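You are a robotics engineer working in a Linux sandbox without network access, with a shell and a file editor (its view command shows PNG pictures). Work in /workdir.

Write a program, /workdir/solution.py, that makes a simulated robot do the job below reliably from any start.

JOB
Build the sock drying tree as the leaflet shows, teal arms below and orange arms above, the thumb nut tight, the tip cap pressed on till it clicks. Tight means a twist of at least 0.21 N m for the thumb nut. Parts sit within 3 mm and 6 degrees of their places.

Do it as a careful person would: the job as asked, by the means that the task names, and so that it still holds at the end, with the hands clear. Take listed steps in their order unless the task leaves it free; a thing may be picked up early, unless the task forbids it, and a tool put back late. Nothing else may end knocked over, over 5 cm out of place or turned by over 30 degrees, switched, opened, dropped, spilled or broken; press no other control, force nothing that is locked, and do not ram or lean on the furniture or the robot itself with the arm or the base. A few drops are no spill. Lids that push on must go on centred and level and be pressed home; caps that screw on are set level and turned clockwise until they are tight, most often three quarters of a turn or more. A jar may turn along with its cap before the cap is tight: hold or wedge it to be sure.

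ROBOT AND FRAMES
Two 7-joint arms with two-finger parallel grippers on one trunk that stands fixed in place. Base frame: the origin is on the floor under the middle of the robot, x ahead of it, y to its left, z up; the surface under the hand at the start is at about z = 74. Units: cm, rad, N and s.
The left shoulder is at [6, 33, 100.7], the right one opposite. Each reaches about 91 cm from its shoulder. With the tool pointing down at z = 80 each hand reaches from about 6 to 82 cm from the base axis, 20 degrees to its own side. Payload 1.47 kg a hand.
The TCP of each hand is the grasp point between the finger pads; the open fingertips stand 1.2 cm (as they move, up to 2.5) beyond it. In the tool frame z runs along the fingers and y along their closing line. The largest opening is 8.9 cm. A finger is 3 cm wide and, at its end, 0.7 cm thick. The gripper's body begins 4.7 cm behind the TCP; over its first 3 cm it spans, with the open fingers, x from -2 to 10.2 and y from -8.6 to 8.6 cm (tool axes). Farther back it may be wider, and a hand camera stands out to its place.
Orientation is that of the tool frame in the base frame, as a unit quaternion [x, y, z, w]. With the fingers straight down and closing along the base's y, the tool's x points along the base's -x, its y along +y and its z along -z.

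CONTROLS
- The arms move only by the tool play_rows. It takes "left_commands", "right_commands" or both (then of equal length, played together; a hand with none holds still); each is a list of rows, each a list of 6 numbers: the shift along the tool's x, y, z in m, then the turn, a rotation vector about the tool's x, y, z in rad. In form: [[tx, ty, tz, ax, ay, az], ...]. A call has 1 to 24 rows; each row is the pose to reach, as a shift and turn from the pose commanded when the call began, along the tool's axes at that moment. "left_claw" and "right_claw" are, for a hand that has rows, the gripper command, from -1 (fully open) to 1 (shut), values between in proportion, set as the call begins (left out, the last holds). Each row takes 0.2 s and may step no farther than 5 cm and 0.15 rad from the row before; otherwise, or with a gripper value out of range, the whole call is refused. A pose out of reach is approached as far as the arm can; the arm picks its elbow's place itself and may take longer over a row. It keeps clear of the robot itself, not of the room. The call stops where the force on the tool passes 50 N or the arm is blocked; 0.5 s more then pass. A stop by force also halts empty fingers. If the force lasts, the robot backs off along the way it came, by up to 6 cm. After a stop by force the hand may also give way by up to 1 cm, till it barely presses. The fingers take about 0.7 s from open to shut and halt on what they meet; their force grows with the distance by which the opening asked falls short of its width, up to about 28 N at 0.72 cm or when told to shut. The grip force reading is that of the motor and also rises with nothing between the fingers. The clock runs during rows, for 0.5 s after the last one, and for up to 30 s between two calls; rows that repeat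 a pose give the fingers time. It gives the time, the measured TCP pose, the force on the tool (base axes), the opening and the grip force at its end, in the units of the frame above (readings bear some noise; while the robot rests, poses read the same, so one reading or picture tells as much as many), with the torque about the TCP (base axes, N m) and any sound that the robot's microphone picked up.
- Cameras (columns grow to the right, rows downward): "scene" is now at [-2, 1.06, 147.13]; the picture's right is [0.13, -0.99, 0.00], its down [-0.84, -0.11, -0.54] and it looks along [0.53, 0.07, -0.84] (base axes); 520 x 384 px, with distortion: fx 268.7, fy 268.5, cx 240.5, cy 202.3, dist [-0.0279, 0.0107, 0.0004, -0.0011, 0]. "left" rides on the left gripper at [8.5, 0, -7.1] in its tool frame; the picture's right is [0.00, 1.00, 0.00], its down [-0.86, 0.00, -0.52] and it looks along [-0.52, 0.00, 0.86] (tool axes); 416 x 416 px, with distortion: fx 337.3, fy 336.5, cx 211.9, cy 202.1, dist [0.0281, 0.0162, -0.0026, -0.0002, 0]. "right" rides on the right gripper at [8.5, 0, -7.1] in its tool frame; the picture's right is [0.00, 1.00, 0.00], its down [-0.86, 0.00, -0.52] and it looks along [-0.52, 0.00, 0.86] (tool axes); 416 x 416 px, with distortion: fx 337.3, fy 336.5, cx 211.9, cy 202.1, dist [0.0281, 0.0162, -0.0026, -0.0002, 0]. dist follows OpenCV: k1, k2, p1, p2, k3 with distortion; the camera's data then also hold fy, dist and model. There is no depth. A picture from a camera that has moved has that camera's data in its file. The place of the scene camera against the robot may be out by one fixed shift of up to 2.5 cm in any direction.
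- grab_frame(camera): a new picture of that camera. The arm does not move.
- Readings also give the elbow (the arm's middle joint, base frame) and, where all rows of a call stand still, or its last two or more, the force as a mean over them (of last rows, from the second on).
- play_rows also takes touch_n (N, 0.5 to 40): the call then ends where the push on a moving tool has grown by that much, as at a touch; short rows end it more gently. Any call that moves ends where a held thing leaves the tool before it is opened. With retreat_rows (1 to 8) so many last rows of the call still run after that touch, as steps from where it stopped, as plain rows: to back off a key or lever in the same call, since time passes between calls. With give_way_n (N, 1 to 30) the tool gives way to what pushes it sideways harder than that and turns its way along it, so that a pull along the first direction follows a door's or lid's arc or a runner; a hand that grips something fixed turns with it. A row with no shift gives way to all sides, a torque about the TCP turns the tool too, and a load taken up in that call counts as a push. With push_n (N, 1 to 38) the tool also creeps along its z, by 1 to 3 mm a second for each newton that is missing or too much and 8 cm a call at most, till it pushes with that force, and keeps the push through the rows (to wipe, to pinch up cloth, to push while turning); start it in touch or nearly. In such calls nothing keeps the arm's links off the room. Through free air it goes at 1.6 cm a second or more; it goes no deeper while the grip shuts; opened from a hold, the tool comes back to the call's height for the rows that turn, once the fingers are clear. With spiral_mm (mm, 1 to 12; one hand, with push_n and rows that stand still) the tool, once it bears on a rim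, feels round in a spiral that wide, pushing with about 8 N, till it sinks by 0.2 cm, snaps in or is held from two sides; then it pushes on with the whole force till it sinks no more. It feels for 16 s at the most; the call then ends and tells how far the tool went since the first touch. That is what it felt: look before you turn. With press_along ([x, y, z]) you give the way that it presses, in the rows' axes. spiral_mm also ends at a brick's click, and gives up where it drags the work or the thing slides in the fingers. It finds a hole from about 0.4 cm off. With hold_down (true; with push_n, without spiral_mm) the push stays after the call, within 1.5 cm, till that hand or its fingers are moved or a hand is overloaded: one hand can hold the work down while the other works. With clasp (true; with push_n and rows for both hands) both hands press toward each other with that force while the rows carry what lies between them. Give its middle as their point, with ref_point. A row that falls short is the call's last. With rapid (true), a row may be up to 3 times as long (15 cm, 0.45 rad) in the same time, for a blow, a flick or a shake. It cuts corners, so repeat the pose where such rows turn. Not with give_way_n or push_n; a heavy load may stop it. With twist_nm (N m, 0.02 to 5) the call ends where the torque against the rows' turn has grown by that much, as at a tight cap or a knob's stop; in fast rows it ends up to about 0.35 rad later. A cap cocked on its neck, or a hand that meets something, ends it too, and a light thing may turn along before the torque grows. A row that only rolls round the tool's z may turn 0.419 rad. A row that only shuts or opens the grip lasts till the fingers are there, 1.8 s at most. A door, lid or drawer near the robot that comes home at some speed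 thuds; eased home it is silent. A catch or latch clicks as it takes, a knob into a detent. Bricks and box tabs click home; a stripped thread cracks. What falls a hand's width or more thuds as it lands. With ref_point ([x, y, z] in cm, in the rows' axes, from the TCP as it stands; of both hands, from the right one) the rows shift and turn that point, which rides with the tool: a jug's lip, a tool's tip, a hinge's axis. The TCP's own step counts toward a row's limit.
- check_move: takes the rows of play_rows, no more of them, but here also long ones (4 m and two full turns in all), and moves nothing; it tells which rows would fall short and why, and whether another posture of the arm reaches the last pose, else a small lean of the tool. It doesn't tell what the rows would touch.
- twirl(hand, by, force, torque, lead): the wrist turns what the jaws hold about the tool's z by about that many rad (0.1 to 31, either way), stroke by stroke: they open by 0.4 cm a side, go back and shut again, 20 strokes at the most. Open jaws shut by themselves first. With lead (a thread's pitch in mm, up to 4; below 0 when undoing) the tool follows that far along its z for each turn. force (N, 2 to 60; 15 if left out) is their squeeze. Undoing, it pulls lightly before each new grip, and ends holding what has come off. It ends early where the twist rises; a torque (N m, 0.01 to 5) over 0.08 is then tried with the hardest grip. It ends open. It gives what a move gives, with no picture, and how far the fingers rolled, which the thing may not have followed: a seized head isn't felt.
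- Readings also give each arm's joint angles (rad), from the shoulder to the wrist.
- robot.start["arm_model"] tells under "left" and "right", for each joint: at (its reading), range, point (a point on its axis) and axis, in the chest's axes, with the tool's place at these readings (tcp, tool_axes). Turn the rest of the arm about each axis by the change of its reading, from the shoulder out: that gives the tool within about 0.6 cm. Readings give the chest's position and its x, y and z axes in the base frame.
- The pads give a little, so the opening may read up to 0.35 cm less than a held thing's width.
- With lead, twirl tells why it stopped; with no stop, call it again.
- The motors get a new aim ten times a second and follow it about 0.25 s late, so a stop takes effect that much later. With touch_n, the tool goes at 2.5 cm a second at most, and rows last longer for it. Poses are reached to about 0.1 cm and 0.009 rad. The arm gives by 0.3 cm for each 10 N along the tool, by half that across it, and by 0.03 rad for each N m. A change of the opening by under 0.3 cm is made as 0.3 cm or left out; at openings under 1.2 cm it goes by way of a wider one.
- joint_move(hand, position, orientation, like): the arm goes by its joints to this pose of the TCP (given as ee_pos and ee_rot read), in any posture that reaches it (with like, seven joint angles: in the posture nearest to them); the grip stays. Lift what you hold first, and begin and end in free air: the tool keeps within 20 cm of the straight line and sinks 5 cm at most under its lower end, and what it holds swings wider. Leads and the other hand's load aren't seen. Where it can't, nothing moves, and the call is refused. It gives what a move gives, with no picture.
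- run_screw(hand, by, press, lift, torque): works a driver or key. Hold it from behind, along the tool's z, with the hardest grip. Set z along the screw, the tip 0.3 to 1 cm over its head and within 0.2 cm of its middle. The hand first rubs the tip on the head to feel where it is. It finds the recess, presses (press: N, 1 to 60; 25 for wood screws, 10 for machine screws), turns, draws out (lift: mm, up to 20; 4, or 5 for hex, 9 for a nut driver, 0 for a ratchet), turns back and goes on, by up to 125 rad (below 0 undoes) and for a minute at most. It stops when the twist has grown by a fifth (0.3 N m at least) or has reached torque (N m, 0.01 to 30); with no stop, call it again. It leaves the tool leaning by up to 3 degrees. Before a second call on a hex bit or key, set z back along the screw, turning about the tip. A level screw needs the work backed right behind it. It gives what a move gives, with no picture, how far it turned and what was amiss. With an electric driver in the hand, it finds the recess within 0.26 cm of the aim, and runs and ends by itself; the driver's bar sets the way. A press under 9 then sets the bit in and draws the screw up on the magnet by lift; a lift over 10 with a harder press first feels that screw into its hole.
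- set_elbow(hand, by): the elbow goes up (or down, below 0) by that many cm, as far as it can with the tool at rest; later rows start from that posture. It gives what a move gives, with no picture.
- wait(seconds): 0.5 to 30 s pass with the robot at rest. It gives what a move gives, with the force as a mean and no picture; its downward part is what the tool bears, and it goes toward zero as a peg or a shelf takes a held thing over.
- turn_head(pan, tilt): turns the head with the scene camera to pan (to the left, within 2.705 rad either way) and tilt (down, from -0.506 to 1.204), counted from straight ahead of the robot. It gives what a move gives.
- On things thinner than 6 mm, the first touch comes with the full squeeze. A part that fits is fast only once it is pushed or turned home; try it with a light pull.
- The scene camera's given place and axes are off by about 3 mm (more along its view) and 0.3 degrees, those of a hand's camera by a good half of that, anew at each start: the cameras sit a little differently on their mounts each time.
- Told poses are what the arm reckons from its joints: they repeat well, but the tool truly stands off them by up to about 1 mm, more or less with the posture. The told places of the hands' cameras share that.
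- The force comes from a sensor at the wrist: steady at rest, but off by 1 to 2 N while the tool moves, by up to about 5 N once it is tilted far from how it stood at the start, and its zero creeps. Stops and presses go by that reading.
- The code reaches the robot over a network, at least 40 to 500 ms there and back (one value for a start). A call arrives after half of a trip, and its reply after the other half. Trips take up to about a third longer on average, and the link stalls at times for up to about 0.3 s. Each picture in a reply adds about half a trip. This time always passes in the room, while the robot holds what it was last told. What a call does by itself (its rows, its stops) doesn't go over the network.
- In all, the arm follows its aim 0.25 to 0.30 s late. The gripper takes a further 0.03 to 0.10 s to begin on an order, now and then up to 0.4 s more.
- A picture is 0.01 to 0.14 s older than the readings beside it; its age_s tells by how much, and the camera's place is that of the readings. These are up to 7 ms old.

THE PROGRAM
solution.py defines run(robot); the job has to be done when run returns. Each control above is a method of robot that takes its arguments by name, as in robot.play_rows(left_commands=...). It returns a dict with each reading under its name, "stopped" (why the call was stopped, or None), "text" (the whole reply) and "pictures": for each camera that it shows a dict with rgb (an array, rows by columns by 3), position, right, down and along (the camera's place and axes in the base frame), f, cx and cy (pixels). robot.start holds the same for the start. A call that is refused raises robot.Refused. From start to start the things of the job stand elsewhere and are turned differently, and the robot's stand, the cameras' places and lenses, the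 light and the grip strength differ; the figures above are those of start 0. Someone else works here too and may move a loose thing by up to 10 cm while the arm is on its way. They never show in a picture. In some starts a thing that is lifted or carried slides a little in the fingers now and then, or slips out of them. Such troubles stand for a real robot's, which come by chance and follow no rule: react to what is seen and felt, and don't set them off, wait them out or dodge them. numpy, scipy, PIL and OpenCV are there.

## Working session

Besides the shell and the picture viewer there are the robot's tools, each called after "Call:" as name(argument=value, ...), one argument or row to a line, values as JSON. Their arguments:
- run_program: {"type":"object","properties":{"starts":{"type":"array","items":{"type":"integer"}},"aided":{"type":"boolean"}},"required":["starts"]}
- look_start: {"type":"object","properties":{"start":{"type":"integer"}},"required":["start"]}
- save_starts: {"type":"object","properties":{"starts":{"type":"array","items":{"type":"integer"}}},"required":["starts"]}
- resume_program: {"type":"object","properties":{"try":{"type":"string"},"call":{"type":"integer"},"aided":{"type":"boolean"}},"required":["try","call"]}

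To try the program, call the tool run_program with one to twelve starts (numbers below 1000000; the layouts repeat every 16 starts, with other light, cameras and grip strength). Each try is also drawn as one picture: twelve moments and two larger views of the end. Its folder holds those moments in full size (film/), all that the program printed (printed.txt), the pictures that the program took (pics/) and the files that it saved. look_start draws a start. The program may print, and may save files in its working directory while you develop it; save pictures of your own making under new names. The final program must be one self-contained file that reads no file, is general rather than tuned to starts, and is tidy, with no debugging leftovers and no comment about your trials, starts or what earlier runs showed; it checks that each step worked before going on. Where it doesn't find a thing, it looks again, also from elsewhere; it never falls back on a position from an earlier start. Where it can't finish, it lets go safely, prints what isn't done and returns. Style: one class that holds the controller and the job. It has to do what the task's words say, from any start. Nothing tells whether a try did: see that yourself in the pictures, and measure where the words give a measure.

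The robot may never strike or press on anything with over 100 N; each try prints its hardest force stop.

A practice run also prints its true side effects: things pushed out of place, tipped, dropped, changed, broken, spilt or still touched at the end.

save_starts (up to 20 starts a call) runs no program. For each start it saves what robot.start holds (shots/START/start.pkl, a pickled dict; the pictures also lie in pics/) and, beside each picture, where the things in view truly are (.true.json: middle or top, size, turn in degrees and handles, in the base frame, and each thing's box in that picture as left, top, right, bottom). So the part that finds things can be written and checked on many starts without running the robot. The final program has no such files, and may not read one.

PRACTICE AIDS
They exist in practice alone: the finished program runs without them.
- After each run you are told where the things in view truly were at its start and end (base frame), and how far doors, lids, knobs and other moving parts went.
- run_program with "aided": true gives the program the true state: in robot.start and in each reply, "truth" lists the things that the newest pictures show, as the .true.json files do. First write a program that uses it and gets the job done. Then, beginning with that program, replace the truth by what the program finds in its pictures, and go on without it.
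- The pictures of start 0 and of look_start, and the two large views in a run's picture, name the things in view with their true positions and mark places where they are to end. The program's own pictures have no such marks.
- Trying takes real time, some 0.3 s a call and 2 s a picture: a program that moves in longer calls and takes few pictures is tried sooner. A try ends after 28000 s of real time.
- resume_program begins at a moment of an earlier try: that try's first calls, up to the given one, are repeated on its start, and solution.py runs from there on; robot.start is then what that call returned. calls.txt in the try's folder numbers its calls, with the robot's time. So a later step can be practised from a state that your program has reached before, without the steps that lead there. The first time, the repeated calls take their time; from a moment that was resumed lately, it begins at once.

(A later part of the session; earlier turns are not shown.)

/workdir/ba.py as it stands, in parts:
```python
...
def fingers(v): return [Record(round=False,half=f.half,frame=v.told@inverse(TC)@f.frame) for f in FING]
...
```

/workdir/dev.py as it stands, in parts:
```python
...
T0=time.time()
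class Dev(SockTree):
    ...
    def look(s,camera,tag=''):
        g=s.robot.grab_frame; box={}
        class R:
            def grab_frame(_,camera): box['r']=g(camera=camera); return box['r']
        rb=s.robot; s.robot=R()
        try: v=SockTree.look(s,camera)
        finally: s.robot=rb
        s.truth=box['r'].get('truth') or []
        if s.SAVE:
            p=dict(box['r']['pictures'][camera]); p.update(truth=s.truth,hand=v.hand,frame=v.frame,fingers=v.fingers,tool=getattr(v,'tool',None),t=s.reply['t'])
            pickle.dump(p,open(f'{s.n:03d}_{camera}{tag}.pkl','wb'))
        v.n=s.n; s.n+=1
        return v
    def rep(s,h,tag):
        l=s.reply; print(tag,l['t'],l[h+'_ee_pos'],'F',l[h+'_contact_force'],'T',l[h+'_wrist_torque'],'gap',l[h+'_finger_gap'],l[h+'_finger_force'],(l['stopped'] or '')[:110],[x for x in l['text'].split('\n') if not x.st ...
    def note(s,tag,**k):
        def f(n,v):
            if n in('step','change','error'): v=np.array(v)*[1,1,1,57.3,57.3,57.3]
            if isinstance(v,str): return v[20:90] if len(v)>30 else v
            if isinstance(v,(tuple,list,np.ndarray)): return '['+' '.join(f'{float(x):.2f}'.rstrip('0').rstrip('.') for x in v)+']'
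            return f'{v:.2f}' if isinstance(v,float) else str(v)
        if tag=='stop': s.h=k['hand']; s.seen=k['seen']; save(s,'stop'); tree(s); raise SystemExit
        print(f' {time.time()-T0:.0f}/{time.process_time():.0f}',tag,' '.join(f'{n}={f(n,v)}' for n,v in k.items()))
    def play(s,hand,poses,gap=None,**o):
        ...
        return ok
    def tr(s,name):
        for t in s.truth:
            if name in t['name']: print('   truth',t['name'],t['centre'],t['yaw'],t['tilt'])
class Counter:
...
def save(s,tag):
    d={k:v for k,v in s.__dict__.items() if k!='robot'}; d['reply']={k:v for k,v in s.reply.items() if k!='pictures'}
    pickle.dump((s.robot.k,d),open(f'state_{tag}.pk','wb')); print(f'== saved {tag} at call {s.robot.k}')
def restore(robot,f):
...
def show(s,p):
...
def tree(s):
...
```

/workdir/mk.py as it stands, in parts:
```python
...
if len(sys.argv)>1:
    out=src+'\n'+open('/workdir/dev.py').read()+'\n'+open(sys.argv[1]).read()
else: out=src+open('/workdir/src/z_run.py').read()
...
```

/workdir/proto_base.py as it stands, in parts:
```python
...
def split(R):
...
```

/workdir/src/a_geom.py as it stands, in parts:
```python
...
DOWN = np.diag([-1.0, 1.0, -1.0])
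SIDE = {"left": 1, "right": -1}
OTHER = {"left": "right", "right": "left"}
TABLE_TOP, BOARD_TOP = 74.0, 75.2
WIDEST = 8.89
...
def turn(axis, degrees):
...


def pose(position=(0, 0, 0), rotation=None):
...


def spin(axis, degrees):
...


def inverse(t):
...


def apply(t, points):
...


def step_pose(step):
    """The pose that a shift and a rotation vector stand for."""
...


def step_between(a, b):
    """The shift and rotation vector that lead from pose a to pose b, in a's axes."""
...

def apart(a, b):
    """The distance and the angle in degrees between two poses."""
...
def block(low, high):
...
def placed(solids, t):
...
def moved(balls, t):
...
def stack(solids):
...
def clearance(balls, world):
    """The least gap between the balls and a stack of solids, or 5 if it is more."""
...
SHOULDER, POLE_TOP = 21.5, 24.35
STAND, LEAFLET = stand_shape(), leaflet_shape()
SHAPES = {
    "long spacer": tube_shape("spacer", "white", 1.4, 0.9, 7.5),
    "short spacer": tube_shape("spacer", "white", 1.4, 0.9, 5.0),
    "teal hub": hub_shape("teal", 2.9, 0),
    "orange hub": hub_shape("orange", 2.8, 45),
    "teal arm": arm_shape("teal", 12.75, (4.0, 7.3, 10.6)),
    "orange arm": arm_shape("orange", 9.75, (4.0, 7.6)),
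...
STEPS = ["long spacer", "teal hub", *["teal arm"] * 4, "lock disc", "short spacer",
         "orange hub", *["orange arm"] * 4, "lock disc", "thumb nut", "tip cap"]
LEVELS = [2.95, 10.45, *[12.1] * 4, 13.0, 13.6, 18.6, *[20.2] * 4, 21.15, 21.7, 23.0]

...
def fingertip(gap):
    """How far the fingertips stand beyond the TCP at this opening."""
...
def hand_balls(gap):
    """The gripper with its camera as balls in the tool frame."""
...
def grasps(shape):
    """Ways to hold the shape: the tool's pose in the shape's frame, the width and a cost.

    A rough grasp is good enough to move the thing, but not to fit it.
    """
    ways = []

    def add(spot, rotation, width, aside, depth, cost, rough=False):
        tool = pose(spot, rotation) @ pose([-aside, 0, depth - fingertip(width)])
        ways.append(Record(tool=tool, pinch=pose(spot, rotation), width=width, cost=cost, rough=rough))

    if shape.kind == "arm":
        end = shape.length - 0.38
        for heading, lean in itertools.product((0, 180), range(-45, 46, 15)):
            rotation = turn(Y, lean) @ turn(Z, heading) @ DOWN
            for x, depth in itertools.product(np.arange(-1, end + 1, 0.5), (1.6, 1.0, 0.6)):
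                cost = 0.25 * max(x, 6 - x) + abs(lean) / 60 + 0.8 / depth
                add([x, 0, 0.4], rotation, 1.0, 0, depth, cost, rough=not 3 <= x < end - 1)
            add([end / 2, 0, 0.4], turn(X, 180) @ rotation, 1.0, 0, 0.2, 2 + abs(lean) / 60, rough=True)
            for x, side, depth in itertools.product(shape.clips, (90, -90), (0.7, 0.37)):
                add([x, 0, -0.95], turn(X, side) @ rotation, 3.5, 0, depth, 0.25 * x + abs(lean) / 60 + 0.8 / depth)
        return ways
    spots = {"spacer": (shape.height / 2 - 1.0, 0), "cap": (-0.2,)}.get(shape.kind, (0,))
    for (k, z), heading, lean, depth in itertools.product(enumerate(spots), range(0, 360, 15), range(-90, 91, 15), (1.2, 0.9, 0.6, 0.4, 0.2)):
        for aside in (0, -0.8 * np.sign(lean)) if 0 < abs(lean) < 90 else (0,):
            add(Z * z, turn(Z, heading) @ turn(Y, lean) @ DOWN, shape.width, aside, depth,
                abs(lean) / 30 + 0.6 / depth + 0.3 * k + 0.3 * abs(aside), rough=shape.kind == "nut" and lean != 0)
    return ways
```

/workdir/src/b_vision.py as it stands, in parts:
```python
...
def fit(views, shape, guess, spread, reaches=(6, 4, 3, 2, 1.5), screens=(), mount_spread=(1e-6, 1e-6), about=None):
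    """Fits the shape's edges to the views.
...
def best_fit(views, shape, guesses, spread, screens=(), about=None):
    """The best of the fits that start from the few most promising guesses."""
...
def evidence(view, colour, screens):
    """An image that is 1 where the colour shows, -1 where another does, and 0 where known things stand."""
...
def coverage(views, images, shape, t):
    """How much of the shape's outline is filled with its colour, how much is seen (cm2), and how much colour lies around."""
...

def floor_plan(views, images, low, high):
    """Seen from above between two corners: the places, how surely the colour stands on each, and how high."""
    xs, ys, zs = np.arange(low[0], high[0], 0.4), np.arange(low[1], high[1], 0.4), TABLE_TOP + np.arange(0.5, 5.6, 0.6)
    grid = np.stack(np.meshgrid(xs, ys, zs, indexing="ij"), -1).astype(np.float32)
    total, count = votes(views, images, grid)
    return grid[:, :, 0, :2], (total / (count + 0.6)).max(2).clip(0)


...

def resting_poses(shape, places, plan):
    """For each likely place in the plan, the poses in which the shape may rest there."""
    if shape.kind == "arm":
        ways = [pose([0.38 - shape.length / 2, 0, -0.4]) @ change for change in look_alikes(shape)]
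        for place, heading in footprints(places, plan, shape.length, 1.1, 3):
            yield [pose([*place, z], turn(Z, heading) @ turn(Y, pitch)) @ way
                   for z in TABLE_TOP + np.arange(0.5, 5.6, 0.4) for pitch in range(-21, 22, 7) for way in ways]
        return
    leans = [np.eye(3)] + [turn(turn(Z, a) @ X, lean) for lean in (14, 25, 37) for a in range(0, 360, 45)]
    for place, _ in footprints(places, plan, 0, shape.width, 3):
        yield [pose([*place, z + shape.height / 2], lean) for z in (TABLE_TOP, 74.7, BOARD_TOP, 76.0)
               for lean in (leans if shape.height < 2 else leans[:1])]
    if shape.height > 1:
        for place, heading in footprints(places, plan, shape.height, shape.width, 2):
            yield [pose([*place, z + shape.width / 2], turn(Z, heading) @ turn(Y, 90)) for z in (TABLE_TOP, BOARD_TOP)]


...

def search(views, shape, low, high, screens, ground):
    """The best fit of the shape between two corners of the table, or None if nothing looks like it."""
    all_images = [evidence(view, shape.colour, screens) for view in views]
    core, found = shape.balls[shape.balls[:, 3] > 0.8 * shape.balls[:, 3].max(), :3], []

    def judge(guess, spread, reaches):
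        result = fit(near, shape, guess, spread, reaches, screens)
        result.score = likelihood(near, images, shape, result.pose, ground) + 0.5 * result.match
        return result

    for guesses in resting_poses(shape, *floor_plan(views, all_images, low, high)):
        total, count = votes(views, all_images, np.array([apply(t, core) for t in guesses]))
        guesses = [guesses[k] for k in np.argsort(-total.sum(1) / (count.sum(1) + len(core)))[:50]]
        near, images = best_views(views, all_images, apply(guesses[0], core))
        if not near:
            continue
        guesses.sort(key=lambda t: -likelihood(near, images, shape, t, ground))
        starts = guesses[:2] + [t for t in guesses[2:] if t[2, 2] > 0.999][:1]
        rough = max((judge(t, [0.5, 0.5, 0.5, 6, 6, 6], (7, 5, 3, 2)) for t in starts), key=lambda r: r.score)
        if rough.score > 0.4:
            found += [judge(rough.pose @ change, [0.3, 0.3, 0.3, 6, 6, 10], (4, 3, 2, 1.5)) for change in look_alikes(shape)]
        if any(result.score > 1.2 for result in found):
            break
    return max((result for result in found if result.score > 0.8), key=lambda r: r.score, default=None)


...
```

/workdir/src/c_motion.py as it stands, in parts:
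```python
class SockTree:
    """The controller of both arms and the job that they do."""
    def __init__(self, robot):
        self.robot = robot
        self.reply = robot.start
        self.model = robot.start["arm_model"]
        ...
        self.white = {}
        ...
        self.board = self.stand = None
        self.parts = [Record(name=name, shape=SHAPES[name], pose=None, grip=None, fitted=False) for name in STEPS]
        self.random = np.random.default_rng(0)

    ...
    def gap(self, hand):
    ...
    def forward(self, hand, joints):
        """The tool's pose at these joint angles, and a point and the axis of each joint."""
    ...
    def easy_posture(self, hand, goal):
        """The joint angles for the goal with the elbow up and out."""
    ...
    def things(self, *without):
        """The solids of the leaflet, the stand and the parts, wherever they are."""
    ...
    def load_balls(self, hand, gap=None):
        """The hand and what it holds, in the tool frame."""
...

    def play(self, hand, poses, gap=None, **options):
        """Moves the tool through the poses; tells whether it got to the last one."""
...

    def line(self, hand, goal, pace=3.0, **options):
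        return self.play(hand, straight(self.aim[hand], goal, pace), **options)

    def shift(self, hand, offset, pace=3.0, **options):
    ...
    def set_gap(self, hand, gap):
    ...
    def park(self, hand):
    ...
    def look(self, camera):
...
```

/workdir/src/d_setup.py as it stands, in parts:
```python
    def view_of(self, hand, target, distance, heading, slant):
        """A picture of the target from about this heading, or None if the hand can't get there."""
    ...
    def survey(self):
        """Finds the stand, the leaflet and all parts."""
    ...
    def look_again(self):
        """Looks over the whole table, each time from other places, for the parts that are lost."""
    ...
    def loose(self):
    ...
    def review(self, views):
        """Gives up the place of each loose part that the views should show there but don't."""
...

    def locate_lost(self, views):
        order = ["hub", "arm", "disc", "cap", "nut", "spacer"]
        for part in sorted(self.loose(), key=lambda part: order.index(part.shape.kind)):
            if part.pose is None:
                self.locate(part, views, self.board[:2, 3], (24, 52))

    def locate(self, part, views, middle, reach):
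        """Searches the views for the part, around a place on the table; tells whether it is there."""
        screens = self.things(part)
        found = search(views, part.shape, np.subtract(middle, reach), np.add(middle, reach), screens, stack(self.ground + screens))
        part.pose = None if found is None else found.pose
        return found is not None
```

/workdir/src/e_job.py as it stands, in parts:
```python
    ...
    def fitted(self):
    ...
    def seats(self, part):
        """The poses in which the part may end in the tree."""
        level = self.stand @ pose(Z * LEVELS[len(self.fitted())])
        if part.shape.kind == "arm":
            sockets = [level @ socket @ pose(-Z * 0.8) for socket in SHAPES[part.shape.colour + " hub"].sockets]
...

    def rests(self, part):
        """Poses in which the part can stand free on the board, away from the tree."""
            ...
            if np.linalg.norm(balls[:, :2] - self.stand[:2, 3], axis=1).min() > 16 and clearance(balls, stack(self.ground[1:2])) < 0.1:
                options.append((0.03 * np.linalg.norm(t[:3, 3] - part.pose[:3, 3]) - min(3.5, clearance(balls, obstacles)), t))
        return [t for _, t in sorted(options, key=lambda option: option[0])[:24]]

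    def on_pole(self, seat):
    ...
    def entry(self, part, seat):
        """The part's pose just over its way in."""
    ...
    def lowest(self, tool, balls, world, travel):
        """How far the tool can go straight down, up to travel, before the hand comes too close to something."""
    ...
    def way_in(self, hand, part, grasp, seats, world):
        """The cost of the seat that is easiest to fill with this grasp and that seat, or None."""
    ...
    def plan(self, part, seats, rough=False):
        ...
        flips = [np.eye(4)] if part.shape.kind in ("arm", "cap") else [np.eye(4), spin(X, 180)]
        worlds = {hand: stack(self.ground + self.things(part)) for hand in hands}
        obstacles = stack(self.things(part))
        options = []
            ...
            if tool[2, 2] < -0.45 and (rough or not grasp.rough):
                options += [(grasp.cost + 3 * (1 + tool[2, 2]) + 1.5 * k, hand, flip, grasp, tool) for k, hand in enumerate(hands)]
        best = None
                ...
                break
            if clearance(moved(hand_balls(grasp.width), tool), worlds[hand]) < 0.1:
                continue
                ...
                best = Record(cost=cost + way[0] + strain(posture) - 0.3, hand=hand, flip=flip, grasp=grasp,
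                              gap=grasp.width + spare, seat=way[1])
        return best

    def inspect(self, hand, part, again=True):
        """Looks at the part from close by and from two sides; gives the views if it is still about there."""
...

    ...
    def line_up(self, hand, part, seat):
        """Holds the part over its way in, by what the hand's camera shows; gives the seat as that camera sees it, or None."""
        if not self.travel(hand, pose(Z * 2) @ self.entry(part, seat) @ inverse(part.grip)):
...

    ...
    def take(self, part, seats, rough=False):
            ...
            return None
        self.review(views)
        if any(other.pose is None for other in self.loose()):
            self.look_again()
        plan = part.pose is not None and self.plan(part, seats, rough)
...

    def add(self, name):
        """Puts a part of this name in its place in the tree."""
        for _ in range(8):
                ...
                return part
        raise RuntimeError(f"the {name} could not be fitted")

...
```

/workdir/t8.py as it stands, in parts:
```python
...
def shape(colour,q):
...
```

Call:
resume_program(
  try="011_start20",
  call=51,
  aided=true,
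)

```text
start 20: the program ran to its end; ended at 113 s after 15 calls; force stops 0; side effects: none; picture: runs/025_start20/film.png
truly, at the start (base frame, cm): long spacer middle [66.2, -7.1, 77.7], turned -31.0 degrees; teal hub middle [47.1, 37.5, 75.9], turned -82.0 degrees; teal clip arm middle [37.3, 23.3, 77.5], turned 90.0 degrees; teal clip arm middle [41.8, 23.3, 77.5], turned 90.0 degrees; teal clip arm middle [46.3, 23.3, 77.5], turned 90.0 degrees; teal clip arm middle [50.8, 23.3, 77.5], turned 90.0 degrees; lock disc middle [59.3, 22.7, 76.3], turned -90.0 degrees; short spacer middle [66.9, 0.4, 76.5], turned -127.0 degrees; orange hub middle [55.8, -36.2, 76.0], turned -149.0 degrees; orange clip arm middle [37.3, -25.3, 77.5], turned -90.0 degrees; orange clip arm middle [41.8, -25.3, 77.5], turned -90.0 degrees; orange clip arm middle [46.3, -25.3, 77.5], turned -90.0 degrees; orange clip arm middle [50.8, -25.3, 77.5], turned -90.0 degrees; lock disc middle [59.3, -26.3, 76.3], turned -90.0 degrees; thumb nut middle [35.2, -3.5, 75.9], turned -6.0 degrees; yellow tip cap middle [35.0, 5.0, 76.2], turned 171.0 degrees
truly, at the end (base frame, cm): long spacer middle [66.2, -7.1, 77.7], turned -31.0 degrees; teal hub middle [47.1, 37.5, 75.9], turned -82.0 degrees; teal clip arm middle [37.3, 23.3, 77.5], turned 90.0 degrees; teal clip arm middle [41.8, 23.3, 77.5], turned 90.0 degrees; teal clip arm middle [46.3, 23.3, 77.5], turned 90.0 degrees; teal clip arm middle [50.8, 23.3, 77.5], turned 90.0 degrees; lock disc middle [59.3, 22.7, 76.3], turned -90.0 degrees; short spacer middle [66.9, 0.4, 76.5], turned -127.0 degrees; orange hub middle [55.8, -36.2, 76.0], turned -149.0 degrees; orange clip arm middle [37.3, -25.3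, 77.5], turned -90.0 degrees; orange clip arm middle [41.8, -25.3, 77.5], turned -90.0 degrees; orange clip arm middle [46.3, -25.3, 77.5], turned -90.0 degrees; orange clip arm middle [50.8, -25.3, 77.5], turned -90.0 degrees; lock disc middle [59.3, -26.3, 76.3], turned -90.0 degrees; thumb nut middle [35.2, -3.5, 75.9], turned -6.0 degrees; yellow tip cap middle [35.0, 5.0, 76.2], turned 171.0 degrees
True
over 91.7 [49.79, -1.85, 102.86] [-0.5, 0.5, 0.0] | None ["left joints allow a turn about the tool's z of: [2.094, -4.014]"] []
touch 94.1 [49.81, -1.81, 101.98] [-0.1, 0.2, 0.7] | stopped in row 9 (left hand): the force on the tool changed by as much as was asked; the commanded pose now lies on the row's line, as far along as the tool got ["left joints allow a turn about the tool's z of: [2.269, -4.014]"] []
push 15 96.4 [49.81, -1.81, 101.98] [-4.9, 4.5, 15.0] | None ["left joints allow a turn about the tool's z of: [2.269, -4.014]"] ['left_mean force', 'right_mean force']
push 36 98.7 [49.8, -1.8, 101.97] [-12.0, 10.0, 36.1] | None ["left joints allow a turn about the tool's z of: [2.269, -4.014]"] ['left_mean force', 'right_mean force']
still 99.8 [49.81, -1.8, 101.97] [-11.9, 9.5, 36.0] | None ["left joints allow a turn about the tool's z of: [2.269, -4.014]"] ['left_mean force', 'right_mean force']
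   PLAY failed left 59 short [ 49.85  -1.8  103.26] [ 49.8   -1.8  105.97] gap 0.0
[0.05 0.   1.29]
back 102.5 [49.85, -1.85, 102.79] [-0.1, 0.3, 0.0] | None ["left joints allow a turn about the tool's z of: [2.269, -4.014]"] []
touch 104.9 [49.83, -1.84, 101.96] [-0.3, 0.3, 0.6] | stopped in row 9 (left hand): the force on the tool changed by as much as was asked; the commanded pose now lies on the row's line, as far along as the tool got ["left joints allow a turn about the tool's z of: [2.269, -4.014]"] []
push 15 107.2 [49.82, -1.82, 101.96] [-0.3, 1.3, 14.7] | None ["left joints allow a turn about the tool's z of: [2.269, -4.014]"] ['left_mean force', 'right_mean force']
push 36 109.5 [49.8, -1.8, 101.96] [0.3, 0.1, 35.5] | None ["left joints allow a turn about the tool's z of: [2.269, -4.014]"] ['left_mean force', 'right_mean force']
still 110.7 [49.8, -1.8, 101.96] [0.2, 0.1, 35.2] | None ["left joints allow a turn about the tool's z of: [2.269, -4.014]"] ['left_mean force', 'right_mean force']
   PLAY failed left 65 short [ 49.47  -1.57 103.04] [ 49.8   -1.8  105.96] gap 0.0
[-0.33  0.23  1.08]
back 113.3 [49.77, -1.75, 102.83] [-0.4, 0.4, 0.0] | None ["left joints allow a turn about the tool's z of: [2.269, -4.014]"] []
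```

```bash
cd /workdir
python3 - <<'EOF'
s=open('/workdir/src/a_geom.py').read()
s=s.replace("LEVELS = [2.95, 10.45, *[12.1] * 4, 13.0, 13.6, 18.6, *[20.2] * 4, 21.15, 21.7, 23.0]","LEVELS = [2.95, 10.45, *[12.1] * 4, 13.0, 13.6, 18.6, *[20.2] * 4, 21.15, 21.7, 23.45]\nTHREAD_LENGTH, THREAD_PITCH = 0.7, 0.125\nTIGHT = 0.21")
s=s.replace(''', rough=shape.kind == "nut" and lean != 0)''',")")
open('/workdir/src/a_geom.py','w').write(s)

s=open('/workdir/src/b_vision.py').read()
s=s.replace("def floor_plan(views, images, low, high):","def floor_plan(views, images, low, high, floor):").replace('''"""Seen from above between two corners: the places, how surely the colour stands on each, and how high."""''','''"""Seen from above between two corners: the places, and how surely the colour stands on the floor at each."""''')
s=s.replace("np.arange(low[1], high[1], 0.4), TABLE_TOP + np.arange","np.arange(low[1], high[1], 0.4), floor + np.arange")
s=s.replace("def resting_poses(shape, places, plan):","def resting_poses(shape, floor, places, plan):").replace("for z in TABLE_TOP + np.arange(0.5, 5.6, 0.4) for pitch","for z in floor + np.arange(0.5, 5.6, 0.4) for pitch")
s=s.replace("pose([*place, z + shape.height / 2], lean) for z in (TABLE_TOP, 74.7, BOARD_TOP, 76.0)","pose([*place, floor + z + shape.height / 2], lean) for z in (0, 0.7, 1.2, 2.0, 2.8)")
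s=s.replace("pose([*place, z + shape.width / 2], turn(Z, heading) @ turn(Y, 90)) for z in (TABLE_TOP, BOARD_TOP)]","pose([*place, floor + z + shape.width / 2], turn(Z, heading) @ turn(Y, 90)) for z in (0, 1.2, 2.4)]")
s=s.replace("def search(views, shape, low, high, screens, ground):","def search(views, shape, low, high, floor, screens, ground):").replace("resting_poses(shape, *floor_plan(views, all_images, low, high))","resting_poses(shape, floor, *floor_plan(views, all_images, low, high, floor))")
s=s.replace("between two corners of the table,","between two corners and just over the floor's height,")
open('/workdir/src/b_vision.py','w').write(s)

s=open('/workdir/src/c_motion.py').read()
s=s.replace("pose=None, grip=None, fitted=False) for name in STEPS]","pose=None, fitted=False, misses=[]) for name in STEPS]\n        self.clicks = 0")
a=s.index('    def play(self'); b=s.index('    def line(self')
s=s[:a]+'''    def send(self, hand, steps, gap=None, **options):
        """Plays steps from the hand's aim as one call; tells whether the tool got to the last one."""
        call = {hand + "_commands": (np.array(steps) / [100, 100, 100, 1, 1, 1]).tolist(), **options}
        if gap is not None:
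            call[hand + "_claw"] = float(np.clip(1 - 2 * gap / WIDEST, -1, 1))
        self.reply = self.robot.play_rows(**call)
        self.clicks += sum(line.startswith("heard") and ("snap" in line or "click" in line) for line in self.reply["text"].splitlines())
        goal = self.aim[hand] @ step_pose(steps[-1])
        distance, angle = apart(self.tool(hand), goal)
        in_step = not self.reply["stopped"] and "push_n" not in options and distance < 0.17 and angle < 1
        self.aim[hand] = goal if in_step else self.tool(hand)
        return not self.reply["stopped"] and distance < 0.4 and angle < 2

    def play(self, hand, poses, gap=None, **options):
        """Moves the tool through the poses; tells whether it got to the last one."""
        return all(self.send(hand, [step_between(self.aim[hand], t) for t in poses[first:first + 22]], gap, **options)
                   for first in range(0, len(poses), 22))

    def roll(self, hand, angle, pitch=0.0, **options):
        """Turns the tool about its own axis, along a thread of this pitch."""
        count = max(1, math.ceil(abs(angle) / 0.4))
        return self.send(hand, [[0, 0, pitch * a / (2 * math.pi), 0, 0, a] for a in np.linspace(0, angle, count + 1)[1:]], **options)

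    def trim(self, hand, goal):
        """Goes to the goal, and makes up for what the readings say is missing."""
        if not self.line(hand, goal):
            return False
        error = goal[:3, 3] - self.tool(hand)[:3, 3]
        return np.abs(error[:2]).max() < 0.055 or self.shift(hand, error)

'''+s[b:]
open('/workdir/src/c_motion.py','w').write(s)

s=open('/workdir/src/d_setup.py').read()
a=s.index('    def locate_lost')
s=s[:a]+'''    def locate_lost(self, views):
        order = ["hub", "arm", "disc", "cap", "nut", "spacer"]
        hubs = [part.pose[2, 3] + 0.8 for part in self.fitted() if part.shape.kind == "hub"]
        for part in sorted(self.loose(), key=lambda part: order.index(part.shape.kind)):
            if part.pose is None:
                self.locate(part, views, self.board[:2, 3], (26, 55))
            for level in hubs:
                if part.pose is None:
                    self.locate(part, views, self.stand[:2, 3], 16, level)

    def locate(self, part, views, middle, reach, floor=TABLE_TOP):
        """Searches the views for the part, around a place on the table; tells whether it is there."""
        screens = self.things(part)
        found = search(views, part.shape, np.subtract(middle, reach), np.add(middle, reach), floor, screens, stack(self.ground + screens))
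        part.pose = None if found is None else found.pose
        return found is not None

    def fit_stand(self, views, guess, spread, reaches=(6, 4, 3, 2, 1.5)):
        screens = [solid for part in self.fitted() for solid in placed(part.shape.solids, guess @ inverse(self.stand) @ part.pose)]
        return fit(views, STAND, guess, spread, reaches, screens)

    def follow_stand(self, hand):
        """Measures the stand anew after it has been shifted, with all that is on it."""
        top = self.stand[:3, 3] + Z * 14
        views = [self.view_of(hand, top, 34, SIDE[hand] * heading, 30) for heading in (20, 120)]
        views = [view for view in views if view is not None]
        places = [self.stand[:3, 3], *(foot for foot in map(find_foot, views) if foot is not None)]
        rough = [self.fit_stand(views, pose(place, self.stand[:3, :3]), [1, 1, 0.05, 0.05, 0.05, 0.1], (24, 16, 10, 6, 3)) for place in places if views]
        results = [self.fit_stand(views, start.pose @ spin(Z, a), [0.2, 0.2, 0.03, 0.02, 0.02, 5]) for start in rough for a in (0, -12, 12, -24, 24, -36, 36)]
        best = max(results, key=lambda result: result.match - 0.001 * apart(result.pose, self.stand)[1], default=None)
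        self.note("follow", match=best and best.match, step=step_between(self.stand, best.pose if best else self.stand))
        if best is not None and best.match > 0.6:
            for part in self.fitted():
                part.pose = best.pose @ inverse(self.stand) @ part.pose
            self.stand = best.pose
'''
open('/workdir/src/d_setup.py','w').write(s)

s=open('/workdir/src/e_job.py').read()
a=s.index('    def inspect(self')
s=s[:a].replace('''                options += [(grasp.cost + 3 * (1 + tool[2, 2]) + 1.5 * k, hand, flip, grasp, tool) for k, hand in enumerate(hands)]''','''                cost = grasp.cost + 3 * (1 + tool[2, 2]) + sum(np.abs(tool - miss).max() < 0.6 for miss in part.misses)
                options += [(cost + 1.5 * k, hand, flip, grasp, tool) for k, hand in enumerate(hands)]''')
s=s.replace('''        worlds = {hand: stack(self.ground + self.things(part)) for hand in hands}
        obstacles = stack(self.things(part))''','''        world, obstacles = stack(self.ground + self.things(part)), stack(self.things(part))''').replace("worlds[hand]","world")
s=s.replace('''        level = self.stand @ pose(Z * LEVELS[len(self.fitted())])
''','''        level = self.stand @ pose(Z * LEVELS[len(self.fitted())])
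''').replace("gap=grasp.width + spare, seat=way[1])","gap=grasp.width + spare, seat=way[1], seats=seats)")
s+='''    def inspect(self, part, again=True):
        """Looks at the part from close by and from two sides; gives the views if it is still about there."""
        middle = self.middle(part)
        hand = "left" if middle[1] > 0 else "right"
        self.park(OTHER[hand])
        self.set_gap(hand, WIDEST)
        heading = SIDE[hand] * 110
        if part.shape.kind == "arm":
            across = math.degrees(math.atan2(part.pose[1, 0], part.pose[0, 0])) + 90
            heading = min(across, across + 180, key=lambda a: abs((a - SIDE[hand] * 60 + 180) % 360 - 180))
        views = [self.view_of(hand, middle, 22, heading + swing, slant) for swing, slant in ((0, 35), (SIDE[hand] * 110, 22))]
        views = [view for view in views if view is not None]
        if not views or not self.locate(part, views, middle[:2], 12, max(TABLE_TOP, middle[2] - 5.5)):
            self.note("missed", name=part.name, views=len(views))
            part.pose = None
            return None
        if again and np.linalg.norm(self.middle(part) - middle) > 3:
            self.note("moved", name=part.name, by=self.middle(part) - middle)
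            return self.inspect(part, False)
        self.review(views)
        if any(other.pose is None and other.seen for other in self.loose()):
            self.look_again()
        return views if part.pose is not None else None

    def back_off(self, hand):
        """Draws the open hand straight back until it is well clear."""
        world, balls = self.world(hand), self.load_balls(hand)
        ways = [self.aim[hand] @ pose(-Z * back) for back in range(4, 16, 2)]
        self.line(hand, next((t for t in ways if clearance(moved(balls, t), world) > 1.5), ways[0]), 2.0)

    def close_on(self, hand, tool, plan):
        """Goes in to the tool pose and shuts the fingers; tells whether they hold something of the right width."""
        if self.line(hand, tool, 0.5, touch_n=5):
            self.set_gap(hand, 0)
            if abs(self.gap(hand) - plan.grasp.width) < 0.3:
                return True
            self.note("wrong width", gap=self.gap(hand))
            self.set_gap(hand, plan.gap)
        self.note("close failed", error=step_between(tool, self.tool(hand)))
        self.line(hand, tool @ pose(-Z * 5))
        return False

    def pick(self, part, plan, views):
        """Takes the part; tells whether the hand now holds it."""
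        hand, grasp = plan.hand, plan.grasp
        part.pose = part.pose @ plan.flip
        part.misses.append(part.pose @ grasp.tool)
        self.note("pick", name=part.name, hand=hand, at=self.middle(part), grasp=grasp.tool[:3, 3], tilt=round(math.degrees(math.acos(-grasp.tool[2, 2]))), cost=plan.cost)
        self.park(OTHER[hand])
        self.set_gap(hand, plan.gap)
        if not self.travel(hand, part.pose @ grasp.tool @ pose(-Z * 5)):
            return False
        screens, view = self.things(part), self.look(hand)
        check = fit([view], part.shape, part.pose, [0.1, 0.1, 0.1, 1, 1, 1], (5, 3, 2), screens)
        filled, seen, _ = coverage([view], [evidence(view, part.shape.colour, screens)], part.shape, check.pose)
        if check.count > 20 and check.match < 0.4 or seen > 1 and filled < 0.5:
            self.note("not there", match=check.match, count=check.count, filled=filled, seen=seen)
            return False
        views = [view, *(other for other in views if other.hand == hand)]
        part.pose = fit(views, part.shape, check.pose, [0.2, 0.2, 0.2, 2, 2, 2], (4, 3, 2, 1.5), screens).pose
        tool = part.pose @ grasp.tool
        if not self.close_on(hand, tool, plan):
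            return False
        world, balls = self.world(hand, part), hand_balls(grasp.width)
        lift = max(itertools.takewhile(lambda z: clearance(moved(balls, pose(Z * z) @ tool), world) > 0.3, np.arange(1, 5, 0.5)), default=0.5)
        if self.on_pole(part.pose):
            lift = self.entry(part, part.pose)[2, 3] - part.pose[2, 3]
        self.held[hand], part.grip, part.grasp, part.pose = part, inverse(grasp.tool), grasp, None
        self.shift(hand, Z * lift, 1.0)
        return self.holds(hand)

    def holds(self, hand):
        """Tells whether the hand still holds its part; one that has slipped out is expected below the hand."""
        part = self.held[hand]
        if part is not None and self.gap(hand) < 0.4:
            self.note("dropped", name=part.name, at=self.tool(hand)[:3, 3])
            self.held[hand], part.pose = None, self.tool(hand) @ part.grip
            part.pose[2, 3] = BOARD_TOP + 2
            self.back_off(hand)
        return self.held[hand] is not None

    def let_go(self, hand, seat):
        part = self.held[hand]
        self.set_gap(hand, self.gap(hand) + 1.2)
        self.held[hand], part.pose = None, seat
        self.back_off(hand)

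    def check_grip(self, hand, view):
        """Measures how the part sits in the fingers, between which it may have slid or turned."""
        part = self.held[hand]
        pinch = inverse(part.grasp.tool) @ part.grasp.pinch
        slides = itertools.product((0, -0.35, 0.35, -0.7, 0.7), (0, -0.3, 0.3, 0.6, 0.9, 1.2), (0, -4, 4, -9, 9, -15, 15))
        guesses = [view.tool @ pose([x, 0, z]) @ pinch @ spin(Y, a) @ inverse(pinch) @ part.grip for x, z, a in slides]
        roll = 2 if part.shape.kind == "hub" else 0.2
        result = best_fit([view], part.shape, guesses, [0.15, 0.05, 0.1, 0.3, 2, roll], about=view.tool @ pinch)
        part.grip = inverse(view.tool) @ result.pose
        self.note("grip", match=result.match, count=result.count, change=step_between(inverse(part.grasp.tool), part.grip))
        return result

    def put_down(self, hand, rests):
        """Sets the held part down gently in one of these poses."""
        part = self.held[hand]
        way = self.way_in(hand, part, Record(tool=inverse(part.grip), width=self.gap(hand)), rests, self.world(hand))
        if way is not None and self.travel(hand, pose(Z * 4) @ way[1] @ inverse(part.grip)):
            self.check_grip(hand, self.look(hand))
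            tool = way[1] @ inverse(part.grip)
            if self.line(hand, pose(Z * 1.0) @ tool, 1.0, touch_n=4):
                self.line(hand, tool, 0.2, touch_n=3)
            if self.holds(hand):
                self.let_go(hand, self.tool(hand) @ part.grip)
                self.note("put down", name=part.name, at=self.middle(part))
        if self.holds(hand):
            raise RuntimeError(f"the {part.name} could not be put down")

    def set_aside(self, part, views):
        """Moves the part to a free spot on the board; tells whether there was a way to take it."""
        plan = self.plan(part, self.rests(part, self.middle(part)), rough=True)
        if plan is not None and self.pick(part, plan, views):
            self.put_down(plan.hand, plan.seats)
        return plan is not None
'''
s=s.replace("def rests(self, part):","def rests(self, part, near):").replace("np.linalg.norm(t[:3, 3] - part.pose[:3, 3]) - min","np.linalg.norm(t[:3, 3] - near) - min")
open('/workdir/src/e_job.py','w').write(s)
s=open('/workdir/src/d_setup.py').read()
s=s.replace('''        self.review(views)
        self.locate_lost(views)
''','''        self.review(views)
        self.locate_lost(views)
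''').replace('''                    self.locate(part, views, self.stand[:2, 3], 16, level)
''','''                    self.locate(part, views, self.stand[:2, 3], 16, level)
            part.seen = part.pose is not None
''')
open('/workdir/src/d_setup.py','w').write(s)
s=open('/workdir/src/c_motion.py').read()
s=s.replace("pose=None, fitted=False, misses=[])","pose=None, seen=False, fitted=False, misses=[])")
open('/workdir/src/c_motion.py','w').write(s)
EOF
cat > src/f_build.py <<'EOF'

    # ----------------------------------------------------------------- fitting

    def line_up(self, hand, part, seat):
        """Holds the part over its way in, by what the hand's camera shows; gives the seat as that camera sees it, or None."""
        if not self.travel(hand, pose(Z * 2) @ self.entry(part, seat) @ inverse(part.grip)) or not self.holds(hand):
            return None
        view = self.look(hand)
        view.fingers += placed(part.shape.solids, self.check_grip(hand, view).pose)
        stand = self.fit_stand([view], self.stand, [0.15, 0.15, 0.03, 0.01, 0.01, 0.01])
        self.note("stand", match=stand.match, count=stand.count, shift=stand.pose[:3, 3] - self.stand[:3, 3])
        if stand.count > 40 and (stand.match < 0.5 or apart(stand.pose, self.stand)[0] > 0.35):
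            self.follow_stand(hand)
            return None
        seat = stand.pose @ inverse(self.stand) @ seat
        return seat if self.trim(hand, self.entry(part, seat) @ inverse(part.grip)) else None

    def sink(self, hand, caught, depth, pace):
        """Lowers the hand by depth, feeling for the hole if it stops before the part has caught; tells whether it got down."""
        start, level = self.aim[hand], self.tool(hand)[2, 3]

        def sunk():
            return level - self.tool(hand)[2, 3]

        self.line(hand, pose(-Z * min(depth, caught + 0.2)) @ start, pace, touch_n=3)
        got = sunk()
        for _ in range(2):
            if sunk() < caught and self.holds(hand):
                self.play(hand, [self.aim[hand]] * 2, push_n=2.5, spiral_mm=4, press_along=(-self.aim[hand][2, :3]).tolist())
                self.note("spiral", got=self.tool(hand)[:3, 3] - start[:3, 3], why=self.reply["stopped"])
        if sunk() < caught or not self.holds(hand):
            return False
        self.line(hand, pose(-Z * depth) @ start, 0.25, touch_n=6)
        self.note("sink", caught=caught, depth=depth, first=got, got=self.tool(hand)[:3, 3] - start[:3, 3], force=self.force(hand))
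        return sunk() > depth - 0.5 and self.holds(hand)

    def slide_in(self, hand, part, seat):
        """Lowers a part over the pole, or an arm's peg into its socket, as far as the hand can go."""
        travel = self.entry(part, seat)[2, 3] - seat[2, 3]
        if part.shape.kind == "arm":
            return self.sink(hand, 1.0, travel, 0.15)
        if part.shape.kind == "nut":
            return self.sink(hand, 1.6, travel - THREAD_LENGTH, 0.15)
        if part.shape.kind == "cap":
            return self.sink(hand, 1.2, travel - 0.15, 0.15)
        depth = self.lowest(self.aim[hand], hand_balls(self.gap(hand) + 0.5), self.world(hand), travel)
        return self.sink(hand, min(depth - 0.25, POLE_TOP - SHOULDER + 1.3), depth, 0.25)

    def confirm(self, hand, part, seat):
        """Looks for the part at its seat, or higher up on the pole; tells whether it sits where it should."""
        self.set_gap(hand, WIDEST)
        views, screens = [self.look(hand)], self.things(part)
        if part.shape.kind == "arm":
            guesses = [seat @ spin(Z, a) @ spin(Y, b) for a in (0, -3, 3, -6, 6) for b in (3, 0, 7)]
            spread = [0.08, 0.08, 0.1, 1, 3, 3]
        else:
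            guesses = [pose(Z * up) @ seat for up in np.arange(0, self.entry(part, seat)[2, 3] - seat[2, 3], 0.3)]
            spread = [0.06, 0.06, 0.3, 2, 2, 3]
        for heading in (90, 20, None):
            result = best_fit(views, part.shape, guesses, spread, screens)
            filled, _, _ = coverage(views, [evidence(view, part.shape.colour, []) for view in views], part.shape, result.pose)
            distance, angle = apart(seat, result.pose)
            seen = result.match > 0.6 and result.count > 20 and filled > 0.5
            self.note("confirm", step=step_between(seat, result.pose), match=result.match, count=result.count, filled=filled)
            if seen and distance < 0.4 and angle < 12:
                part.pose = result.pose
                return True
            view = heading and self.view_of(hand, self.middle(part), 22, SIDE[hand] * heading, 45)
            views += [view] if view else []
        part.pose = result.pose if seen else None
        return False

    def install(self, hand, part, seat):
        """Brings the held part to its seat and lets go; tells whether it sits there."""
        seat = inverse(self.stand) @ seat
        for _ in range(4):
            seen = self.line_up(hand, part, self.stand @ seat)
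            if seen is not None and self.slide_in(hand, part, seen):
                self.let_go(hand, self.stand @ seat)
                if part.shape.kind == "nut":
                    self.screw_down(hand, seen)
                if part.shape.kind == "cap":
                    self.press_home(hand, seen)
                return self.confirm(hand, part, self.stand @ seat)
            if not self.holds(hand):
                return False
            if seen is not None:
                self.shift(hand, Z * (self.entry(part, seen)[2, 3] - (self.aim[hand] @ part.grip)[2, 3]), 0.5)
            else:
                way = self.way_in(hand, part, Record(tool=inverse(part.grip), width=self.gap(hand)), self.seats(part), self.world(hand))
                seat = seat if way is None else inverse(self.stand) @ way[1]
        self.put_down(hand, self.rests(part, self.aim[hand][:3, 3]))
        return False

    def straighten(self, arms):
        """Checks that these arms point straight out, and nips those that don't between the fingers."""
        for _ in range(3):
            hand = min(SIDE, key=lambda hand: np.linalg.norm(self.aim[hand][:3, 3] - self.stand[:3, 3]))
            views = [self.view_of(hand, arms[0].pose[:3, 3], 34, SIDE[hand] * heading, 18) for heading in (20, 110)]
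            views, askew = [view for view in views if view is not None], []
            if not views:
                return
            stand = self.fit_stand(views, self.stand, [0.15, 0.15, 0.03, 0.01, 0.01, 0.01]).pose
            for arm in arms:
                result = fit(views, arm.shape, arm.pose, [0.1, 0.1, 0.1, 1, 3, 3], (10, 6, 4, 3, 2, 1.5), self.things(arm))
                arm.pose = self.stand @ inverse(stand) @ result.pose
                middle = apply(inverse(self.stand @ arm.seat), self.middle(arm))
                self.note("arm", match=result.match, side=middle[1], step=step_between(self.stand @ arm.seat, arm.pose))
                askew += [arm] if abs(middle[1]) > 0.17 and result.match > 0.5 else []
            if not askew:
                return
            for arm in askew:
                self.nip(arm)

    def nip(self, arm):
        seat = self.stand @ arm.seat
        arm.pose = seat @ spin(Y, step_between(seat, arm.pose)[4] * 180 / math.pi)
        plan = self.plan(arm, [seat])
        if plan is not None:
            self.park(OTHER[plan.hand])
            self.set_gap(plan.hand, plan.gap)
            tool = arm.pose @ plan.grasp.tool
            if self.travel(plan.hand, tool @ pose(-Z * 5)) and self.close_on(plan.hand, tool, plan):
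                self.set_gap(plan.hand, plan.gap)
                self.back_off(plan.hand)
            self.set_gap(plan.hand, WIDEST)

    def hover(self, hand, point):
        """Takes the hand, pointing straight down, to 3 cm over the point; gives its pose at the point."""
        options = [pose(point, turn(Z, heading) @ DOWN) for heading in range(0, 360, 30)]
        postures = [self.easy_posture(hand, pose(Z * 3) @ t) for t in options]
        for _, k in sorted((strain(q), k) for k, q in enumerate(postures) if q is not None):
            if self.travel(hand, pose(Z * 3) @ options[k]):
                return options[k]
        raise RuntimeError("the top of the pole is out of reach")

    def wrist_room(self, hand):
        """How far the wrist may roll anticlockwise and clockwise."""
        joints = self.joints(hand)
        tool, _, axes = self.forward(hand, joints)
        angle = joints[6] * np.sign(axes[6] @ tool[:3, 2])
        return -2.6 - angle, 2.6 - angle

    def twist(self, hand):
        return self.reply[hand + "_wrist_torque"][2]

    def screw_down(self, hand, seat):
        """Runs the nut, which sits on the start of its thread, down and tightens it."""
        width = SHAPES["thumb nut"].width
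        self.set_gap(hand, width + 1.2)
        self.trim(hand, self.hover(hand, seat[:3, 3] + Z * (THREAD_LENGTH + fingertip(width) - 0.35)))
        for _ in range(14):
            self.roll(hand, self.wrist_room(hand)[0])
            self.set_gap(hand, 0)
            left = max(0, self.aim[hand][2, 3] - (seat[2, 3] + fingertip(width) - 0.35))
            self.roll(hand, self.wrist_room(hand)[1], min(THREAD_PITCH, left), twist_nm=0.1)
            snug = self.reply["stopped"] and left < 0.3
            self.note("stroke", left=left, twist=self.twist(hand), force=self.force(hand), why=self.reply["stopped"])
            self.set_gap(hand, width + 1.2)
            if snug:
                break
        for attempt in range(5):
            self.roll(hand, self.wrist_room(hand)[0] + 1.5 + 0.3 * attempt)
            self.reply = self.robot.twirl(hand=hand, by=0.9, force=20, torque=0.3, lead=THREAD_PITCH * 10)
            self.note("twirl", why=self.reply["stopped"])
            self.aim[hand] = self.tool(hand)
            self.twist_borne = max(self.twist_borne, self.try_twist(hand))
            self.set_gap(hand, width + 1.2)
            if self.twist_borne > TIGHT + 0.035:
                break
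        self.back_off(hand)

    def try_twist(self, hand):
        """Grips and turns little by little; gives the most twist that the nut bore."""
        zero, twists = self.twist(hand), [0.0]
        self.set_gap(hand, 0)
        while len(twists) < 10 and max(twists) < TIGHT + 0.06:
            self.roll(hand, 0.06)
            twists.append(self.twist(hand) - zero)
        self.note("twists", twists=twists, zero=zero)
        return max(twists)

    def press_home(self, hand, seat):
        """Presses the cap, which sits on the stud, with the shut fingertips until it clicks."""
        self.set_gap(hand, 0)
        self.trim(hand, self.hover(hand, seat[:3, 3] + Z * (SHAPES["tip cap"].height / 2 + fingertip(0) + 0.9)))
        self.shift(hand, -Z * 1.5, 0.15, touch_n=3)
        for force in (12, 20, 28, 38, 38):
            if self.clicks == 0:
                self.play(hand, [self.aim[hand]] * 8, push_n=force, give_way_n=2)
                self.note("push", force=self.force(hand), at=self.tool(hand)[:3, 3], clicks=self.clicks)
        self.play(hand, [self.aim[hand]] * 8, push_n=1, give_way_n=2)
        self.shift(hand, Z * 4, 1.0)

    # --------------------------------------------------------------------- job

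    def choose(self, name):
        """The loose part of this name to take next: one that lies on its side first, as it needs the most room in the tree."""
        def known():
            return [part for part in self.loose() if part.name == name and part.pose is not None]

        if not known():
            self.look_again()
        return min(known(), default=None, key=lambda part: (len(part.misses) // 2, abs(part.pose[2, 2]) > 0.7,
                                                           np.linalg.norm(self.middle(part) - self.stand[:3, 3])))

    def make_room(self, part):
        """Moves aside a loose part that lies next to this one."""
        middle = self.middle(part)
        others = [other for other in self.loose() if other is not part and other.pose is not None]
        for other in sorted(others, key=lambda other: np.linalg.norm(self.middle(other) - middle))[:2]:
            views = other.pose is not None and np.linalg.norm(self.middle(other) - middle) < 12 and self.inspect(other)
            if views and self.set_aside(other, views):
                return

    def clear_shadow(self):
        """Moves the parts that would lie under the lower arms out to where a hand can get at them."""
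        arms = stack([solid for a in (0, 90) for solid in placed([block([-14.5, -0.5, -5], [14.5, 0.5, 10])], self.stand @ spin(Z, a))])
        for part in self.loose():
            if part.name != "teal arm" and part.pose is not None and clearance(np.array([[*self.middle(part), 2.0]]), arms) < 4:
                views = self.inspect(part)
                if views:
                    self.set_aside(part, views)

    def add(self, name):
        """Puts a part of this name in its place in the tree."""
        for _ in range(10):
            part = self.choose(name)
            views = part and self.inspect(part)
            if not views:
                continue
            plan = self.plan(part, self.seats(part))
            if plan is None:
                self.note("no plan", name=name, at=self.middle(part), axis=part.pose[:3, 2])
                part.misses += [np.eye(4)] * 2
                if not self.set_aside(part, views):
                    self.make_room(part)
            elif self.pick(part, plan, views) and self.install(plan.hand, part, plan.seat):
                part.seat = inverse(self.stand) @ min(self.seats(part), key=lambda seat: np.abs(seat - part.pose).sum())
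                part.fitted = True
                return part
        raise RuntimeError(f"the {name} could not be fitted")

    def build(self):
        self.survey()
        for name, group in itertools.groupby(STEPS):
            if name == "teal arm":
                self.clear_shadow()
            if name == "tip cap":
                self.clicks = 0
            added = [self.add(name) for _ in group]
            if len(added) > 1:
                self.straighten(added)

    def finish(self):
        """Lets go of anything still held, takes the hands away and tells what isn't done."""
        for hand in SIDE:
            self.park(hand)
        undone = STEPS[len(self.fitted()):]
        if self.twist_borne < TIGHT:
            undone.append("tightening the thumb nut")
        if "tip cap" not in undone and not self.clicks:
            undone.append("clicking the tip cap home")
        print("Not done: " + ", ".join(undone) if undone else "The tree is built.")

    def note(self, tag, **values):
        pass
EOF
sed -i 's/        self.clicks = 0\n        self.random/XX/' src/c_motion.py
python3 - <<'EOF'
s=open('/workdir/src/c_motion.py').read()
s=s.replace("        self.clicks = 0\n","        self.clicks, self.twist_borne = 0, 0.0\n")
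open('/workdir/src/c_motion.py','w').write(s)
s=open('/workdir/dev.py').read()
a=s.index('    def play(s'); b=s.index('    def tr(s')
s=s[:a]+'''    def send(s,hand,steps,gap=None,**o):
        ok=SockTree.send(s,hand,steps,gap,**o)
        if not ok and not {'touch_n','push_n','twist_nm'}&set(o): print('   PLAY failed',hand,s.robot.k,(s.reply['stopped'] or 'short')[:150],s.tool(hand)[:3,3],'gap',s.gap(hand))
        for x in s.reply['text'].split('\\n'):
            if x.startswith('heard'): print('  ',x,s.robot.k)
        return ok
    def travel(s,hand,goal):
        t=time.process_time(); ok=SockTree.travel(s,hand,goal)
        if time.process_time()-t>3: print('   slow travel',ok,round(time.process_time()-t),goal[:3,3])
        return ok
    def add(s,name):
        p=SockTree.add(s,name); show(s,p); print(f'== {len(s.fitted())} t={s.reply["t"]} calls={s.robot.k}')
        try: save(s,str(len(s.fitted())))
        except Exception as e: print(e)
        return p
'''+s[b:]
s=s.replace("; print(f'== saved {tag} at call {s.robot.k}')","")
s=s.replace("        if tag=='stop': s.h=k['hand']; s.seen=k['seen']; save(s,'stop'); tree(s); raise SystemExit\n","")
s=s.replace("p.update(truth=s.truth,","p.update(fitted=len(s.fitted()),held=s.held.get(camera) and (s.held[camera].name,s.held[camera].grip),stand=s.stand,truth=s.truth,").replace("v.hand,frame=v.frame,fingers=v.fingers","v.hand,white=s.white.get(camera),frame=v.frame,fingers=v.fingers")
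open('/workdir/dev.py','w').write(s)
EOF
cat > e4.py <<'EOF'
import traceback,sys,io
def run(robot):
    log=open('log.txt','w',buffering=1); out=sys.stdout; sys.stdout=log
    s=Dev(Counter(robot)); err=''
    try: s.build()
    except Exception: err=traceback.format_exc(); print(err)
    try:
        s.follow_stand('left' if s.aim['left'][1,3]<40 else 'right'); tree(s)
    except Exception: print(traceback.format_exc())
    sys.stdout=out; s.finish(); print(err[-300:],f'real {time.time()-T0:.0f} cpu {time.process_time():.0f} twist {s.twist_borne:.2f}')
EOF
python3 mk.py e4.py; python3 -m pyflakes solution.py 2>&1 | head
```

```text
python3.13: No module named pyflakes
```

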